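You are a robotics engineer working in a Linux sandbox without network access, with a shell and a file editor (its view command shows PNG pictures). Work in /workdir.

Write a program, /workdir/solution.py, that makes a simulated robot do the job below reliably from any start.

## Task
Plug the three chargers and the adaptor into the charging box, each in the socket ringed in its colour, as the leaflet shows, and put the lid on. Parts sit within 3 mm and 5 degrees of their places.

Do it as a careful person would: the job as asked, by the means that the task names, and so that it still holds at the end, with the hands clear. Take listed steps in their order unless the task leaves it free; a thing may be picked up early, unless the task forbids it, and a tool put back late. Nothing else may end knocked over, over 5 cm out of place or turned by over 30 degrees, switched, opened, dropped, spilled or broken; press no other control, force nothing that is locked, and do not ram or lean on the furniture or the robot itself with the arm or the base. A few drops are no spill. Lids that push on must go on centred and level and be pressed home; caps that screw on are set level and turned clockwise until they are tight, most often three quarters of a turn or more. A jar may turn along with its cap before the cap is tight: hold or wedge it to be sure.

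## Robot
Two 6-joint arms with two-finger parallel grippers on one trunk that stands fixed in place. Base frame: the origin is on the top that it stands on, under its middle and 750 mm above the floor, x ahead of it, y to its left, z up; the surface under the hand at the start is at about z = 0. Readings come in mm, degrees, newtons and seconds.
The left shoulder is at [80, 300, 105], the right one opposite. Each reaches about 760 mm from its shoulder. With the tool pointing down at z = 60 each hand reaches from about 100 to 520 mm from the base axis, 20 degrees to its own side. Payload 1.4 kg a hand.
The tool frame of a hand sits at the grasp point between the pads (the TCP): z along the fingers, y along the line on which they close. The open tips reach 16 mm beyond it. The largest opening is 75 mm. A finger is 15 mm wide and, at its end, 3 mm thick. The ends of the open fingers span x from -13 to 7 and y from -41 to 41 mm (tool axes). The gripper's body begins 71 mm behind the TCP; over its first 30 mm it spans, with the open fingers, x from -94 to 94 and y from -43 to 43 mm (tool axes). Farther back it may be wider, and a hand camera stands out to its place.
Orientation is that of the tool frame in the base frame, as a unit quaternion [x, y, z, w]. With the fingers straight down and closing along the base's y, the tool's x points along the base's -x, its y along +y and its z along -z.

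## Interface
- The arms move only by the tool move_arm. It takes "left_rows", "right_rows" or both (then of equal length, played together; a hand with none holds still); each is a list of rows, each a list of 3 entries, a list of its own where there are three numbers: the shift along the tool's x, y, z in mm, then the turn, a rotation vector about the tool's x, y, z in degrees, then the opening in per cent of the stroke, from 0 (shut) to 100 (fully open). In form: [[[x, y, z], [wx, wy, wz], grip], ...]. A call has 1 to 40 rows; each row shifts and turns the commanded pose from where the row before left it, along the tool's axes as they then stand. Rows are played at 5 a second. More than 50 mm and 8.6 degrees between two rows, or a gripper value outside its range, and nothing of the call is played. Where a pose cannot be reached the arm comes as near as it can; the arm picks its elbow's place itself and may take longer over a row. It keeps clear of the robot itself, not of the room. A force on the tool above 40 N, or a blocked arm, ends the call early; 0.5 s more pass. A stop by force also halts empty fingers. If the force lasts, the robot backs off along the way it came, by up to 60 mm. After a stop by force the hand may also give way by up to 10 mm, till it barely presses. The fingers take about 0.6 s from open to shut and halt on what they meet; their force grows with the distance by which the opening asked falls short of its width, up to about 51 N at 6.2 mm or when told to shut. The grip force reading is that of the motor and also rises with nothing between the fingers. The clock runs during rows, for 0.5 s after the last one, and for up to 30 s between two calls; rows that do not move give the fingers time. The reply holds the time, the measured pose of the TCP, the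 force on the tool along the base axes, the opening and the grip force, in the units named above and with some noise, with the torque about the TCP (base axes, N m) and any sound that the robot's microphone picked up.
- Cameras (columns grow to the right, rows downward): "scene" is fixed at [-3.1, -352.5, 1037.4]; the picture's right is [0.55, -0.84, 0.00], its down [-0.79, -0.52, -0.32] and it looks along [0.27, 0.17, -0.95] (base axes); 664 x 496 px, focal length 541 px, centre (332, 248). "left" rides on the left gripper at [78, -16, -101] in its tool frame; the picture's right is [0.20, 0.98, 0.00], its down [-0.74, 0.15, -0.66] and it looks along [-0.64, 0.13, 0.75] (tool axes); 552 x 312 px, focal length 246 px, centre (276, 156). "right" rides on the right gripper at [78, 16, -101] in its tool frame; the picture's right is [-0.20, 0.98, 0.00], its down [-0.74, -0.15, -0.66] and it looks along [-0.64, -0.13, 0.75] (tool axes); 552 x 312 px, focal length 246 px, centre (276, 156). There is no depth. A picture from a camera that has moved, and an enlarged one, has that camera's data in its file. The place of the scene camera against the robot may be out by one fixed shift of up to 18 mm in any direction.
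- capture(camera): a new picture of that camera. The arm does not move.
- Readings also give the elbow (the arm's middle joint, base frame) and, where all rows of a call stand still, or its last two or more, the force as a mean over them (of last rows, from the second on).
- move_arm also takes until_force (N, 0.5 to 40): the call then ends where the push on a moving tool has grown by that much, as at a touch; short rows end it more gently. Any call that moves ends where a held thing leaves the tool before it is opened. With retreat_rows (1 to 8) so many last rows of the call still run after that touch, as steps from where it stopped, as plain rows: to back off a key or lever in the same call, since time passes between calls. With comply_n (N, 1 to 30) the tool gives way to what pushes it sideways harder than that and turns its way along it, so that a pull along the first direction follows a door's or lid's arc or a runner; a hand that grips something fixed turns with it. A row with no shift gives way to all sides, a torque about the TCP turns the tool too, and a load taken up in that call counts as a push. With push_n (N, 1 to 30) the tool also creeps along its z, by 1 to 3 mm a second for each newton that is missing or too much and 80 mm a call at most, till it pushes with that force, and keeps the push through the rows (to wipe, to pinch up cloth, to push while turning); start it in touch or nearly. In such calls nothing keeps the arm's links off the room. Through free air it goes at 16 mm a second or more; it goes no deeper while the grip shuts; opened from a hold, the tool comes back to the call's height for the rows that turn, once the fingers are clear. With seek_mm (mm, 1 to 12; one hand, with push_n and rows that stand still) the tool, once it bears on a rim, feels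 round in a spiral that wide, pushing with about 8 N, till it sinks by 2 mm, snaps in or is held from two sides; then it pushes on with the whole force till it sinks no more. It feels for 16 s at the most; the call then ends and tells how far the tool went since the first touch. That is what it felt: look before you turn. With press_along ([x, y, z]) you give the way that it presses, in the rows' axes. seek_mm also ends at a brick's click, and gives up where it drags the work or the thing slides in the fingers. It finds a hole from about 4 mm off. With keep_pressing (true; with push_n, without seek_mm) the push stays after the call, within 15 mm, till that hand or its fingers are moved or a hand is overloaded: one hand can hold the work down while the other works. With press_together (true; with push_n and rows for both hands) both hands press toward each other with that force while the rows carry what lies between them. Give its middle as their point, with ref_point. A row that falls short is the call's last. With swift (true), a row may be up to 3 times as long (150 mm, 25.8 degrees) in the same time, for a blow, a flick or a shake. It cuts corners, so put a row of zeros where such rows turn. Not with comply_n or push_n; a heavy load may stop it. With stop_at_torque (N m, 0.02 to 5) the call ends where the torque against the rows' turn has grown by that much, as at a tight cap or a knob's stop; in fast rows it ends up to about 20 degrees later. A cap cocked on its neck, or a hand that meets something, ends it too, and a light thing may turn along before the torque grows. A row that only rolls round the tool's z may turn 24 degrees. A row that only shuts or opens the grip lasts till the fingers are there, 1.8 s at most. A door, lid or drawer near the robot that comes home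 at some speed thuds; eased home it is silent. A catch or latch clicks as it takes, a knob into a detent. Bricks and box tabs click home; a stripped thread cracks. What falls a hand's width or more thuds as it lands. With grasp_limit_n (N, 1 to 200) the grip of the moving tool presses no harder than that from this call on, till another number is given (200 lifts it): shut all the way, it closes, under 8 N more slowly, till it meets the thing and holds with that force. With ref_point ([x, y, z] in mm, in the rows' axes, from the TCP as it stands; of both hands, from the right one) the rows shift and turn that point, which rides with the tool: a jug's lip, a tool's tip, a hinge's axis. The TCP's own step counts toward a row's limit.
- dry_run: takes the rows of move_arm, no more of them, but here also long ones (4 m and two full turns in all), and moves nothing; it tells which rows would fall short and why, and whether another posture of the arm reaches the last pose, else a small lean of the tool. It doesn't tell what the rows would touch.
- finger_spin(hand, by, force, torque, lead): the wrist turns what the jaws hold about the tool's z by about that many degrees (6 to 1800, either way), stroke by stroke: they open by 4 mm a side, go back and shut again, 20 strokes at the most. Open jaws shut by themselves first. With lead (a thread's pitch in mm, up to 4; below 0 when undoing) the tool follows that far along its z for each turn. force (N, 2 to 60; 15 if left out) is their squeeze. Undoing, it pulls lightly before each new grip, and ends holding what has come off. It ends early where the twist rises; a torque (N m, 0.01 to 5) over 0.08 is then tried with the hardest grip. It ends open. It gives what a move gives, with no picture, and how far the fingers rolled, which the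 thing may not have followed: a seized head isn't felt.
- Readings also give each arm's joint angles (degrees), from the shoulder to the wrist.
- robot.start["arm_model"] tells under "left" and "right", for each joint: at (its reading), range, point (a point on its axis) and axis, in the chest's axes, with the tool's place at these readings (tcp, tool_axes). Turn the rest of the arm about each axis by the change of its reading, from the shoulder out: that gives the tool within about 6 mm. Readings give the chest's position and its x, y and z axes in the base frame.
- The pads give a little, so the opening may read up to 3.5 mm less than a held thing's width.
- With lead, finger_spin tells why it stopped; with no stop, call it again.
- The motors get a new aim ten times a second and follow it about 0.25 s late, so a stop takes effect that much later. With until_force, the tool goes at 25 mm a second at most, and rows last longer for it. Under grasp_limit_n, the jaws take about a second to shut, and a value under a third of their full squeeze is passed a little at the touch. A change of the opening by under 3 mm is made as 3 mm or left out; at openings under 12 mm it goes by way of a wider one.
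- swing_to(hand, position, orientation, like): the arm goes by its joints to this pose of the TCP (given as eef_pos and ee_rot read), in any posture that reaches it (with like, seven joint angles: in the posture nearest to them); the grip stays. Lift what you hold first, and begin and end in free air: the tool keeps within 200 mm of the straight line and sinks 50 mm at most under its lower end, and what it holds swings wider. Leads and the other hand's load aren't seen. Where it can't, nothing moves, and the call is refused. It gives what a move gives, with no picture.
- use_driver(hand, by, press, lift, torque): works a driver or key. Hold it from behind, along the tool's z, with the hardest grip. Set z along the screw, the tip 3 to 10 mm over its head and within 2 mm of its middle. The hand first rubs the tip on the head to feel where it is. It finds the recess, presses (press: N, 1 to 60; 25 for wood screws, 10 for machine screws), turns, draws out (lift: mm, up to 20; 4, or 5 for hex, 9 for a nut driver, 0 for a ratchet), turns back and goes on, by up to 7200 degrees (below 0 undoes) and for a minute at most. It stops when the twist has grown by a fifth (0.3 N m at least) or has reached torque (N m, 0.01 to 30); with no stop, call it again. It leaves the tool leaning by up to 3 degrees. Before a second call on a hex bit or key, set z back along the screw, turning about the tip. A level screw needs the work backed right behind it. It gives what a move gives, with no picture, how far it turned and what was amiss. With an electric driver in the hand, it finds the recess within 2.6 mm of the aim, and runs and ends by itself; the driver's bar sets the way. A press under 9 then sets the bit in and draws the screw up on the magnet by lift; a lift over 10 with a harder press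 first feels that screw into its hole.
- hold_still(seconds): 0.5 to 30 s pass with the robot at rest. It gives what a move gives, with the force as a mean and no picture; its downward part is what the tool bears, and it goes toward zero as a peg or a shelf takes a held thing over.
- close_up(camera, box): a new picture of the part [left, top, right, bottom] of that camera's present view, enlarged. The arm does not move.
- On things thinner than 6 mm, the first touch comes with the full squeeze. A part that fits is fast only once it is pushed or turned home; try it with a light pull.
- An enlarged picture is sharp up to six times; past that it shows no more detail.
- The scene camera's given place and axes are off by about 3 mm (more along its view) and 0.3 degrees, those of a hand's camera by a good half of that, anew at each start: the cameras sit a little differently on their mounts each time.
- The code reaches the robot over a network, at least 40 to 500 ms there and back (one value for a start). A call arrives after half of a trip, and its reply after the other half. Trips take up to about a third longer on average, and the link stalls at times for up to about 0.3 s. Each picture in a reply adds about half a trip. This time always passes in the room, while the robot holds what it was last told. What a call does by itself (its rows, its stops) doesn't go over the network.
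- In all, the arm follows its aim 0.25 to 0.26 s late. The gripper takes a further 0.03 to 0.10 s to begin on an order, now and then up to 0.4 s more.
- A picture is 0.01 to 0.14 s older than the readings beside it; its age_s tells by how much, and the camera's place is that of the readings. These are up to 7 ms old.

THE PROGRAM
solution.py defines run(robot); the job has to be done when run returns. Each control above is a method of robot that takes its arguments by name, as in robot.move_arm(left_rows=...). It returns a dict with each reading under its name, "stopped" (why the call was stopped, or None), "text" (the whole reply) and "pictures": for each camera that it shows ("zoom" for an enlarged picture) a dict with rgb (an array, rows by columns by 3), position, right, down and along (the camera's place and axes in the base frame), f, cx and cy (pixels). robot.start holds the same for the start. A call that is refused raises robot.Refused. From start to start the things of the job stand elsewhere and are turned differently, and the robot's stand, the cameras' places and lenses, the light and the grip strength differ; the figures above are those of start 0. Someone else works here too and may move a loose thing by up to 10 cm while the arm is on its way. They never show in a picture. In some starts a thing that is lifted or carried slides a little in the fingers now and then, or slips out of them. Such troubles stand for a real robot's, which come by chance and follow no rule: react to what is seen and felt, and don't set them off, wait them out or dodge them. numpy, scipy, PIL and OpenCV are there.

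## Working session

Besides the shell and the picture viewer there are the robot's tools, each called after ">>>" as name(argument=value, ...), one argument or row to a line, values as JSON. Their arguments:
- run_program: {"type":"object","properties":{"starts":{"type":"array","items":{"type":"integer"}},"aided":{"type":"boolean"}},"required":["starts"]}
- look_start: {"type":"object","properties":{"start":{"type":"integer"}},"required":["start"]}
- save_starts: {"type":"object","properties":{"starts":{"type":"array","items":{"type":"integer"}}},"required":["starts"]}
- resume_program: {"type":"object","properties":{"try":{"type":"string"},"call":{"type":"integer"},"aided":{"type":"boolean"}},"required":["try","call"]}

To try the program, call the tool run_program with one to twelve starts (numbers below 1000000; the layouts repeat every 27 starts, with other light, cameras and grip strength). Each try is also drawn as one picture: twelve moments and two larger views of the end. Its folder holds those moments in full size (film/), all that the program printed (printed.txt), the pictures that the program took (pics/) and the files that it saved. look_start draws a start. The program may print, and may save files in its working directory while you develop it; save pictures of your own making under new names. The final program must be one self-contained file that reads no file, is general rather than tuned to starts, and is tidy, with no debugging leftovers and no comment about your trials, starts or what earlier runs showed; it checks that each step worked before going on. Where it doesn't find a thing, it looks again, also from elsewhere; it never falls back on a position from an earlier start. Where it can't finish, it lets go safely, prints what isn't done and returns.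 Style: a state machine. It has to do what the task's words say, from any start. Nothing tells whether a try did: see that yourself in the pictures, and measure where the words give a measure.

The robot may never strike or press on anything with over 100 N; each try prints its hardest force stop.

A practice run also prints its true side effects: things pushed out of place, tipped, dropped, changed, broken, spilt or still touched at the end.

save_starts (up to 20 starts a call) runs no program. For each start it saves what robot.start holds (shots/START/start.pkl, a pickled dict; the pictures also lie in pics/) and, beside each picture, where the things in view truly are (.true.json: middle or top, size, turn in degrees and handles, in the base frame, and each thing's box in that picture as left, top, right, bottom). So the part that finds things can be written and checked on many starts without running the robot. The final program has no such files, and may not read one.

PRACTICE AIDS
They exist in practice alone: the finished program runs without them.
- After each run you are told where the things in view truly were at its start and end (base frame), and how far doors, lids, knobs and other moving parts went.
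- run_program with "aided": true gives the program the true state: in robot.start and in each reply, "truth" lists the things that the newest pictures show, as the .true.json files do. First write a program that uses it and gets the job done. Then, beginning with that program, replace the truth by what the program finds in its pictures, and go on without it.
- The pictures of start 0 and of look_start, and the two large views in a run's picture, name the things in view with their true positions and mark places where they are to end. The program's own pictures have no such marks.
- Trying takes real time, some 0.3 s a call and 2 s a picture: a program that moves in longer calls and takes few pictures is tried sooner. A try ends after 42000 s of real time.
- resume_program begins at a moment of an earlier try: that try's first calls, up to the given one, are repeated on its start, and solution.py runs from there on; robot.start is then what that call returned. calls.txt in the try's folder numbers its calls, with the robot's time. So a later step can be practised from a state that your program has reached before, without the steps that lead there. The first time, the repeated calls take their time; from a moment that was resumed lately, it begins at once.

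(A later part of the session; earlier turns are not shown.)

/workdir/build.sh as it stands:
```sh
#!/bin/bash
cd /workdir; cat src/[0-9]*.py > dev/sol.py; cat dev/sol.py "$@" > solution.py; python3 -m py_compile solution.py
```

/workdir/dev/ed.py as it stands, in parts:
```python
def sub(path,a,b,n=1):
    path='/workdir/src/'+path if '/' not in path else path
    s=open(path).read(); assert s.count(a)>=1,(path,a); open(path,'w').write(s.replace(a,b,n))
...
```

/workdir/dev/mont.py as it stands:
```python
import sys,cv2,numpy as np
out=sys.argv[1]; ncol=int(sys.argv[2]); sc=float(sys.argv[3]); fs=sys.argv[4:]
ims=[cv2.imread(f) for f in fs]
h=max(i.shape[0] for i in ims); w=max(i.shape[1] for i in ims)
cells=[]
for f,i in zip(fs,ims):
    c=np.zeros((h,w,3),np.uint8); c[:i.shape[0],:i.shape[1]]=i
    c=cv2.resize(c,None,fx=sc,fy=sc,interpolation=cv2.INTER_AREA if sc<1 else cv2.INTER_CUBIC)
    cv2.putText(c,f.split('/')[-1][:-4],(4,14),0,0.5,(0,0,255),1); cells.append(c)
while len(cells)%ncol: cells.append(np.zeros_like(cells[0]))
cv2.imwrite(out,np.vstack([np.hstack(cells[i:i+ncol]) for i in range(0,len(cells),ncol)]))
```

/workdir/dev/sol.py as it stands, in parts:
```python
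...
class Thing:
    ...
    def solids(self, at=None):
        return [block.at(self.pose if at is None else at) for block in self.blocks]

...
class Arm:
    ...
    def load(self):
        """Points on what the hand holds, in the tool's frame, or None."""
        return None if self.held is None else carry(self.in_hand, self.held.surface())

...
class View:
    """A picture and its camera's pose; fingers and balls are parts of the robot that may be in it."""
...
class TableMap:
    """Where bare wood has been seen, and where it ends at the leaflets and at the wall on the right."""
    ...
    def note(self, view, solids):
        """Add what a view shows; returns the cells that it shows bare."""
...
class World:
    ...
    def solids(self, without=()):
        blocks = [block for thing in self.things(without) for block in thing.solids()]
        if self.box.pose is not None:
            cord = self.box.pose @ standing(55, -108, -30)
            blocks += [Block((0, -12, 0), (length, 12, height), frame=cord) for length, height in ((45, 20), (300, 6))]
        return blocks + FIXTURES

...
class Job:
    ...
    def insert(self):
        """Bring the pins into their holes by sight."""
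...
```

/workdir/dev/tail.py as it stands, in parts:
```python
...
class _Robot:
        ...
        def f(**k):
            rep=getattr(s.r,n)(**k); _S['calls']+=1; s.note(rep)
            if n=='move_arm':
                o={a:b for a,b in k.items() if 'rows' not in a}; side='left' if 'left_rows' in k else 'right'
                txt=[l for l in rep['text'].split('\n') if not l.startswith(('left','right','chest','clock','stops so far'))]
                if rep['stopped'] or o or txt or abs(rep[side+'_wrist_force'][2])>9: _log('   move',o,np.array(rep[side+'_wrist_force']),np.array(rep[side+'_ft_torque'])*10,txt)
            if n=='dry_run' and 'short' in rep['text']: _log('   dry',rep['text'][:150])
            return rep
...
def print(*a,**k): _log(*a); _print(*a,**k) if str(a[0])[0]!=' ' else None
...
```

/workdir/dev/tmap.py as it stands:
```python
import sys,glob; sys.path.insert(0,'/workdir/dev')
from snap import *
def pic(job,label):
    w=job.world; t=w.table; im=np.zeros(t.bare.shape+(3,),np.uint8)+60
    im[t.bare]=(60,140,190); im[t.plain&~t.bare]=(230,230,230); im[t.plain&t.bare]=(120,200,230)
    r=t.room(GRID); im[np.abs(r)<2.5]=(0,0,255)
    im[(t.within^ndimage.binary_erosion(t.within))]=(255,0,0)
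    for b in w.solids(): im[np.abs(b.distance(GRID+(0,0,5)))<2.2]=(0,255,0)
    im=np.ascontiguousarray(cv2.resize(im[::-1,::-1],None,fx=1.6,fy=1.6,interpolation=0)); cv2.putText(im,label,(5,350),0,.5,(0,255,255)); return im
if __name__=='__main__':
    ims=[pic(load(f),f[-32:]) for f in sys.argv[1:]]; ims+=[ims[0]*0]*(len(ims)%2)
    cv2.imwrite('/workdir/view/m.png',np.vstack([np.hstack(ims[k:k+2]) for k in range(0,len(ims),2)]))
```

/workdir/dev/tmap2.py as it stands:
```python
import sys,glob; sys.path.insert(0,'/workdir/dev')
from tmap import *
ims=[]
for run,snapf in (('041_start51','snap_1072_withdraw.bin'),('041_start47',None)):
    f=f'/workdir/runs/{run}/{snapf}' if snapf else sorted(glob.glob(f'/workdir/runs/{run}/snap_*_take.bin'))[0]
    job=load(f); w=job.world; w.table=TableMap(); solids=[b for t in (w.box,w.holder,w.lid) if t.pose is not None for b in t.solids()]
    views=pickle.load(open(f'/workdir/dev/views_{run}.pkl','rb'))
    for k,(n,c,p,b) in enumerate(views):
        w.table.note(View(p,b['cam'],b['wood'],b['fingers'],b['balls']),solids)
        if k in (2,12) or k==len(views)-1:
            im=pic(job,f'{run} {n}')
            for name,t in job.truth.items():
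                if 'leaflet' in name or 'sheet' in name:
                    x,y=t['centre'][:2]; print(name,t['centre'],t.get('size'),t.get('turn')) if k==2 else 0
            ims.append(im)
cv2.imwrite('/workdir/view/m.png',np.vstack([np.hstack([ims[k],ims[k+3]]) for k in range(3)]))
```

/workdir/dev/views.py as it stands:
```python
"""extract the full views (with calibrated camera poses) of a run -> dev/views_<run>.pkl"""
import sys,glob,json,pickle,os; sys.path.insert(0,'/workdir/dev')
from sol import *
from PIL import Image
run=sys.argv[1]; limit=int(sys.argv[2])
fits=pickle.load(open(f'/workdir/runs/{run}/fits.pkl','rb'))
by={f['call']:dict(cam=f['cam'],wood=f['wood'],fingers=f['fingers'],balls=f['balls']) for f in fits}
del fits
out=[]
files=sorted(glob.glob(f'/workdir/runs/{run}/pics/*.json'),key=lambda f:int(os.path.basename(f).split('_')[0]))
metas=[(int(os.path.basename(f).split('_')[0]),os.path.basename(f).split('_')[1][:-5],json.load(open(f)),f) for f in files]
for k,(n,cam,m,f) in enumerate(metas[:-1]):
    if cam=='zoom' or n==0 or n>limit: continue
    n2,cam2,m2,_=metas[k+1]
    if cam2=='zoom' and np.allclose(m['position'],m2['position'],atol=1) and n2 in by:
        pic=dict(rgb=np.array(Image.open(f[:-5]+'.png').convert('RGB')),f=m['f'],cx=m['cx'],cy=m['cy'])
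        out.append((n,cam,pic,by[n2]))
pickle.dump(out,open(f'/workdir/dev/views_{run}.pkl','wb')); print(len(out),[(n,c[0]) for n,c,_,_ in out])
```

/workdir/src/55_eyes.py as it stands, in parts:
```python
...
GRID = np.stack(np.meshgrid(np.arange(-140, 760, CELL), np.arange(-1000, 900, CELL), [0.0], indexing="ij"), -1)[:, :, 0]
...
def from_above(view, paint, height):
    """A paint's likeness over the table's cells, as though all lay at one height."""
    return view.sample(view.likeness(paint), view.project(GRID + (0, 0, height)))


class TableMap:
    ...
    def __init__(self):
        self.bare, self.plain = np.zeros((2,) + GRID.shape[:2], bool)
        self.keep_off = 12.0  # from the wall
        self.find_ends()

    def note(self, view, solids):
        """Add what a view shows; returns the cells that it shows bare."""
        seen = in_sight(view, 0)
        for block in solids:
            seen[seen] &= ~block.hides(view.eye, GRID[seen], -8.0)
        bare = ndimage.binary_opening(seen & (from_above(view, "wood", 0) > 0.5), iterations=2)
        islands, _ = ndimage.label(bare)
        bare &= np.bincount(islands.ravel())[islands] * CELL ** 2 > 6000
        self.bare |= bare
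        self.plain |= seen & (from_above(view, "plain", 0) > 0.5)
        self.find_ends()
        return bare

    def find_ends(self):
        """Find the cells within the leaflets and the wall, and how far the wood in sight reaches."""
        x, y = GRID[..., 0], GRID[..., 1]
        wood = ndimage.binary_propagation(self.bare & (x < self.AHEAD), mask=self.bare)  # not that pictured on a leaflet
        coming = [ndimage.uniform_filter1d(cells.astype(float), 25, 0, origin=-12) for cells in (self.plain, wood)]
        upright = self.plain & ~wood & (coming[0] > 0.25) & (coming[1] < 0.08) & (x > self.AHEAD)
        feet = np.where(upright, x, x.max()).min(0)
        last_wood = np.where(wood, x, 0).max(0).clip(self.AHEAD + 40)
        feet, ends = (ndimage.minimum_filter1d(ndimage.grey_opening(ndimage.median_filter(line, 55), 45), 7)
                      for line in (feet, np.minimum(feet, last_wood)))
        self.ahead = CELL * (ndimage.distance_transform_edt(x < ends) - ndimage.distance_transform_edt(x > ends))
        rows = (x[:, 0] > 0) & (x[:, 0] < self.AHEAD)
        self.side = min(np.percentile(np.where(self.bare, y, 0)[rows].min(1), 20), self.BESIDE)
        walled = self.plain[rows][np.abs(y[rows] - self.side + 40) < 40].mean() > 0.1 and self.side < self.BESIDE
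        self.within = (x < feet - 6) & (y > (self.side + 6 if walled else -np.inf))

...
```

View /workdir/view/m.png

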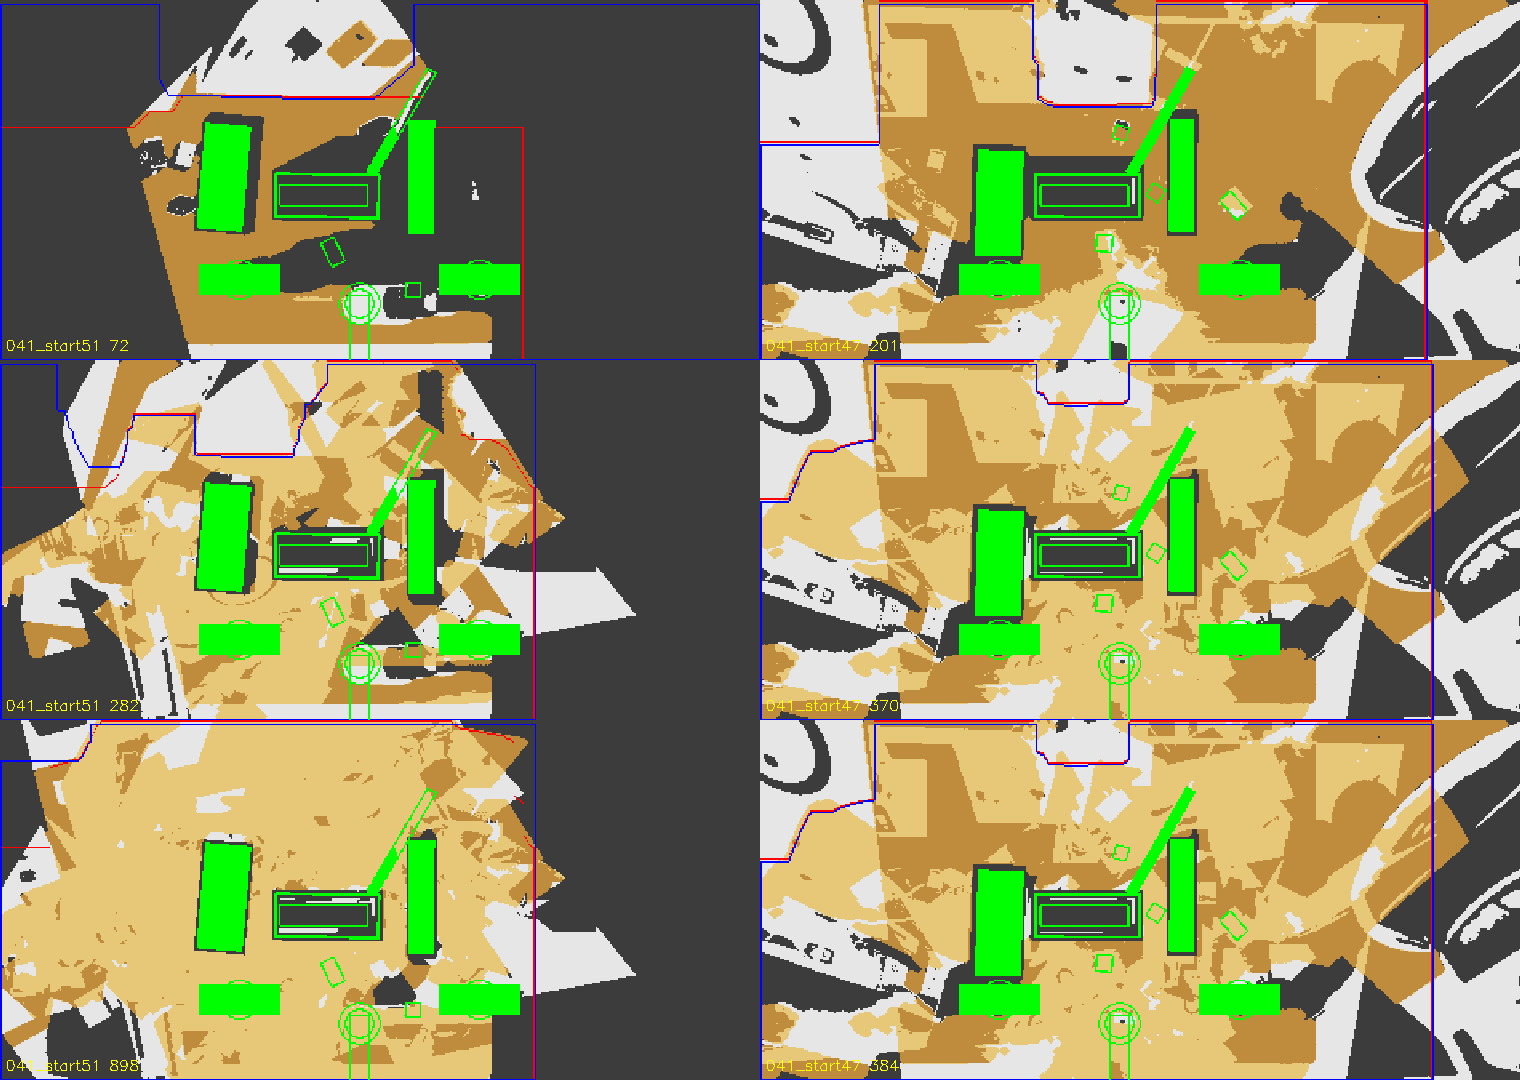

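```bash
cd /workdir && python3 - <<'EOF'
import sys; sys.path.insert(0,'dev')
from ed import *
sub('55_eyes.py','''        self.bare, self.plain = np.zeros((2,) + GRID.shape[:2], bool)
''','''        self.bare, self.plain = np.zeros((2,) + GRID.shape[:2], bool)
        self.votes = np.zeros(GRID.shape[:2], int)  # views that show a cell bare, less those that show it plain
''')
sub('55_eyes.py','''        self.bare |= bare
        self.plain |= seen & (from_above(view, "plain", 0) > 0.5)
''','''        plain = seen & (from_above(view, "plain", 0) > 0.5)
        self.bare |= bare
        self.plain |= plain
        self.votes += bare.astype(int) - plain
''')
sub('55_eyes.py','''        wood = ndimage.binary_propagation(self.bare & (x < self.AHEAD), mask=self.bare)  # not that pictured on a leaflet
''','''        wood = self.bare & (self.votes >= 0)
        wood = ndimage.binary_propagation(wood & (x < self.AHEAD), mask=wood)  # not that pictured on a leaflet
''')
EOF
cat dev/upgrade.py; echo "
_up1=upgrade
def upgrade(job):
    t=job.world.table
    if not hasattr(t,'votes'): t.votes=t.bare.astype(int)-t.plain
    _up1(job)
" >> dev/upgrade.py; ./build.sh dev/tail.py; sed -i 's/im\[t.plain&t.bare\]=(120,200,230)/im[t.plain\&t.bare]=(120,200,230); im[t.bare\&(t.votes<0)]=(200,200,200)/' dev/tmap.py; python3 dev/tmap2.py
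```

```text
def upgrade(job):
    w=job.world; t=w.table
    if not hasattr(t,'keep_off'): t.keep_off=12
    if not hasattr(t,'within'): t.find_ends()
    if not hasattr(job,'box_sighted'): job.box_sighted=not w.box.in_doubt
    for x in [w.box,w.holder,w.lid]+w.plugs:
        if not hasattr(x,'merit'): x.merit=0.6 if x.pose is not None else 0
leaflet [599.0, 200.0, 133.0] [420.0, 193.0, 265.0] None
leaflet [593.0, 139.0, 133.0] [420.0, 193.0, 265.0] None
```

View /workdir/view/m.png

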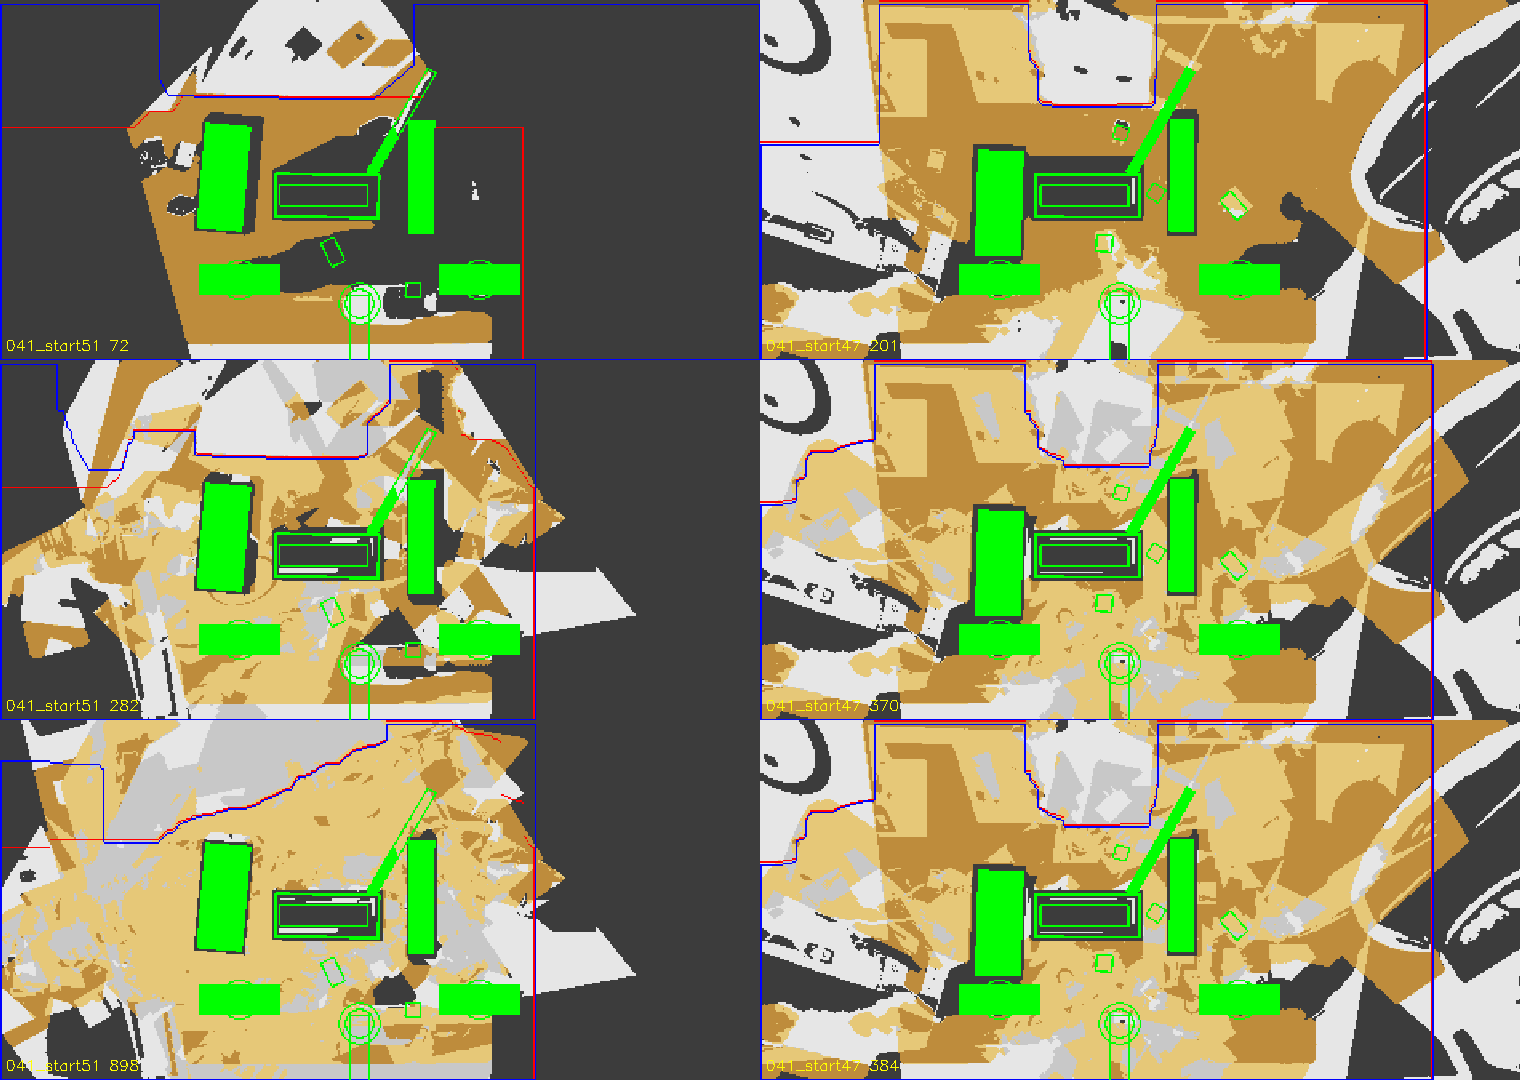

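```bash
cd /workdir && python3 dev/mont.py view/m.png 3 0.8 runs/041_start51/pics/072_scene.png runs/041_start51/pics/465_scene.png runs/041_start51/pics/829_scene.png; grep -n "move {}" runs/041_start51/log.txt | grep -i "stop\|block" | head -10 | cut -c1-260
```

```text
(no output)
```

View /workdir/view/m.png

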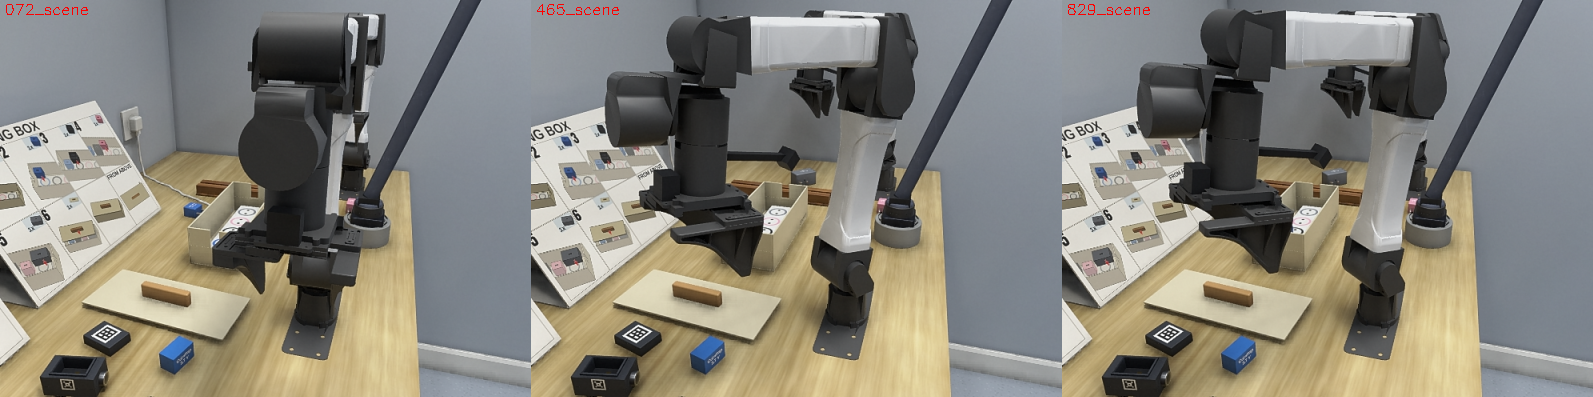

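```bash
cd /workdir && cat > /tmp/v.py <<'EOF'
import sys,glob; sys.path.insert(0,'/workdir/dev')
from tmap import *
run='041_start51'
job=load(f'/workdir/runs/{run}/snap_1072_withdraw.bin'); w=job.world; solids=[b for t in (w.box,w.holder,w.lid) for b in t.solids()]
views=pickle.load(open(f'/workdir/dev/views_{run}.pkl','rb'))
ims=[]
for k,(n,c,p,b) in enumerate(views):
    w.table=TableMap(); v=View(p,b['cam'],b['wood'],b['fingers'],b['balls']); bare=w.table.note(v,solids)
    zone=(GRID[...,0]>525)&(GRID[...,0]<620)&(np.abs(GRID[...,1]-200)<200)
    if (bare&zone).mean()/zone.mean()>0.1:
        print(n,c,round((bare&zone).sum()/zone.sum(),2),b['cam'][:3,3])
        ims.append(np.hstack([cv2.resize(pic(job,f'{n}'),(475,225)),cv2.resize(p['rgb'][:,:,::-1],(398,225))]))
ims=ims[:8]; ims+=[ims[0]*0]*(len(ims)%2)
cv2.imwrite('/workdir/view/m.png',np.vstack([np.hstack(ims[k:k+2]) for k in range(0,len(ims),2)]))
EOF
python3 /tmp/v.py
```

```text
133 left 0.15 [243.9 -36.5 226.2]
227 right 0.15 [302.7 -49.1 279.5]
291 left 0.57 [-27.5 915.8 481.5]
300 right 0.17 [-27.5 915.8 481.5]
537 left 0.39 [-27.5 915.8 481.5]
546 left 0.29 [-27.5 915.8 481.5]
554 left 0.45 [-27.5 915.8 481.5]
614 right 0.52 [343.7 144.7 331.9]
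623 left 0.29 [112.6 244.2 239.4]
632 left 0.34 [490.8  37.4 266.6]
648 left 0.32 [517.5 221.2 278.2]
698 left 0.55 [-27.5 915.8 481.5]
706 left 0.54 [-27.5 915.8 481.5]
715 left 0.19 [ 232.4 -228.7  278.1]
```

View /workdir/view/m.png

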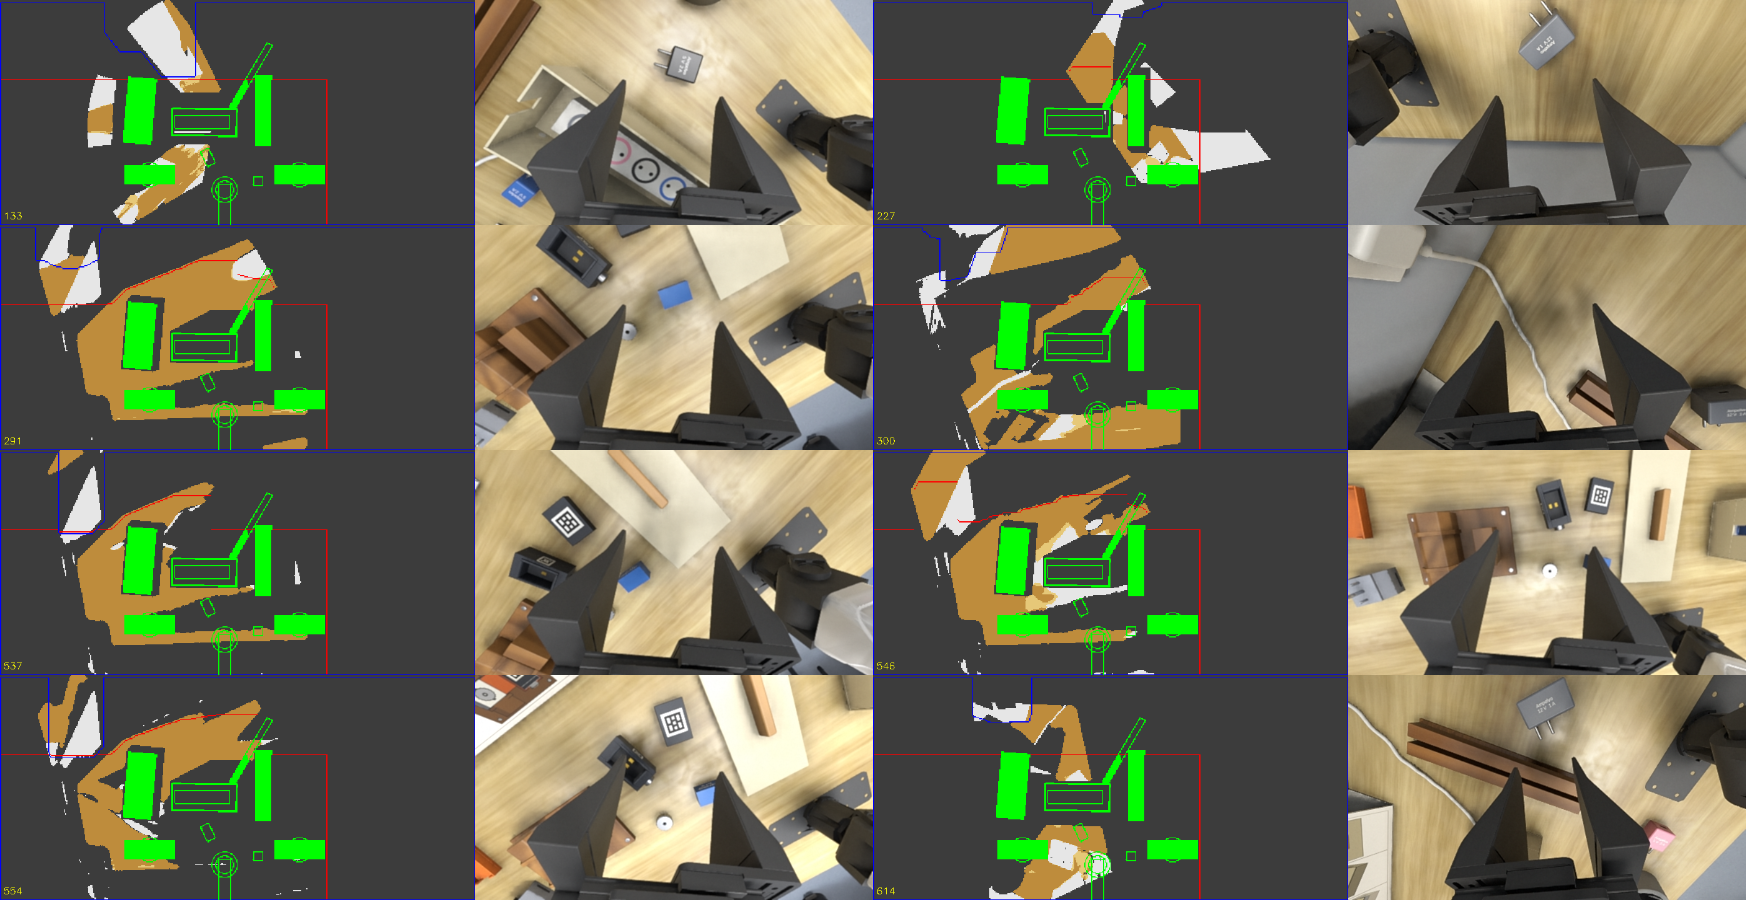

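```bash
cd /workdir && python3 - <<'EOF'
s=open('dev/views.py').read()
s=s.replace("by={f['call']:dict(","key=lambda m:(round(m['f']),round(m['cx']),round(m['cy']))\nby={key(f['pic']):dict(")
s=s.replace("and n2 in by:","and key(m2) in by and np.linalg.norm(by[key(m2)]['cam'][:3,3]-m['position'])<60:").replace("by[n2]","by[key(m2)]")
open('dev/views.py','w').write(s)
EOF
python3 dev/views.py 041_start51 1200; python3 dev/views.py 041_start47 900; python3 dev/tmap2.py
```

```text
100 [(5, 's'), (39, 's'), (72, 's'), (99, 'r'), (105, 'r'), (112, 'l'), (168, 'r'), (190, 'l'), (203, 'l'), (216, 'r'), (227, 'r'), (237, 'l'), (254, 'l'), (273, 'l'), (282, 'l'), (291, 'l'), (310, 'l'), (324, 's'), (333, 's'), (342, 's'), (351, 'r'), (465, 's'), (474, 's'), (483, 's'), (492, 'r'), (502, 'l'), (519, 'r'), (529, 'l'), (537, 'l'), (546, 'l'), (554, 'l'), (565, 'l'), (574, 'l'), (587, 's'), (596, 's'), (605, 's'), (614, 'r'), (623, 'l'), (632, 'l'), (640, 'l'), (648, 'l'), (657, 'l'), (665, 'l'), (673, 'l'), (681, 'l'), (690, 'l'), (706, 'l'), (715, 'l'), (723, 'l'), (731, 'l'), (744, 's'), (753, 's'), (762, 's'), (771, 'r'), (780, 'l'), (788, 'l'), (797, 'l'), (807, 'l'), (816, 'l'), (829, 's'), (838, 's'), (847, 's'), (856, 'r'), (865, 'l'), (873, 'l'), (881, 'l'), (890, 'l'), (898, 'l'), (907, 'r'), (916, 'l'), (933, 'l'), (941, 'l'), (949, 'l'), (957, 'l'), (965, 'l'), (974, 'l'), (987, 's'), (996, 's'), (1005, 's'), (1014, 'l'), (1022, 'l'), (1030, 'l'), (1038, 'l'), (1046, 'l'), (1055, 'l'), (1063, 'l'), (1071, 'l'), (1077, 'l'), (1093, 'l'), (1101, 'l'), (1111, 'r'), (1120, 'l'), (1128, 'l'), (1141, 's'), (1150, 's'), (1159, 's'), (1168, 'r'), (1177, 'l'), (1185, 'l'), (1193, 'l')]
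22 [(5, 's'), (176, 'r'), (187, 'r'), (201, 's'), (211, 's'), (221, 's'), (231, 'l'), (240, 'l'), (248, 'l'), (257, 'l'), (267, 'l'), (276, 'l'), (285, 'l'), (294, 'r'), (304, 'l'), (314, 'r'), (323, 'l'), (333, 'r'), (351, 'l'), (361, 'l'), (370, 'r'), (384, 's')]
leaflet [599.0, 200.0, 133.0] [420.0, 193.0, 265.0] None
leaflet [593.0, 139.0, 133.0] [420.0, 193.0, 265.0] None
```

View /workdir/view/m.png

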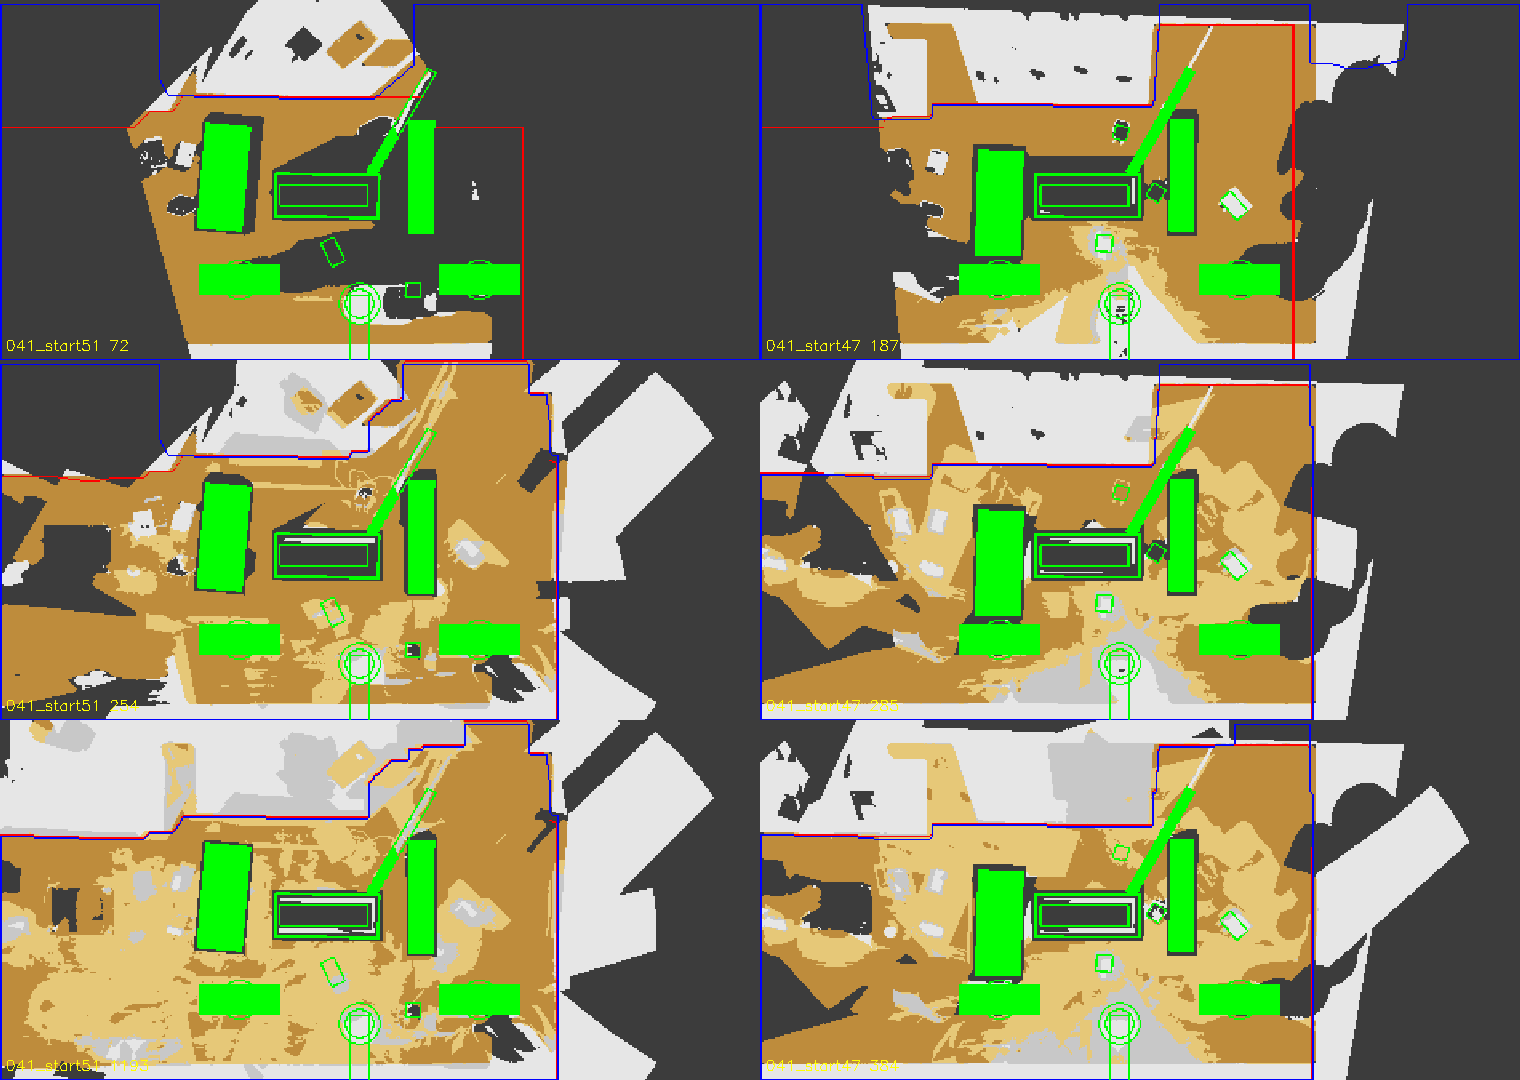

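```bash
cd /workdir && rm -f runs/041_start51/fits.pkl runs/0[0-2]*/fits.pkl && ./build.sh dev/tail.py
```

```text
(no output)
```

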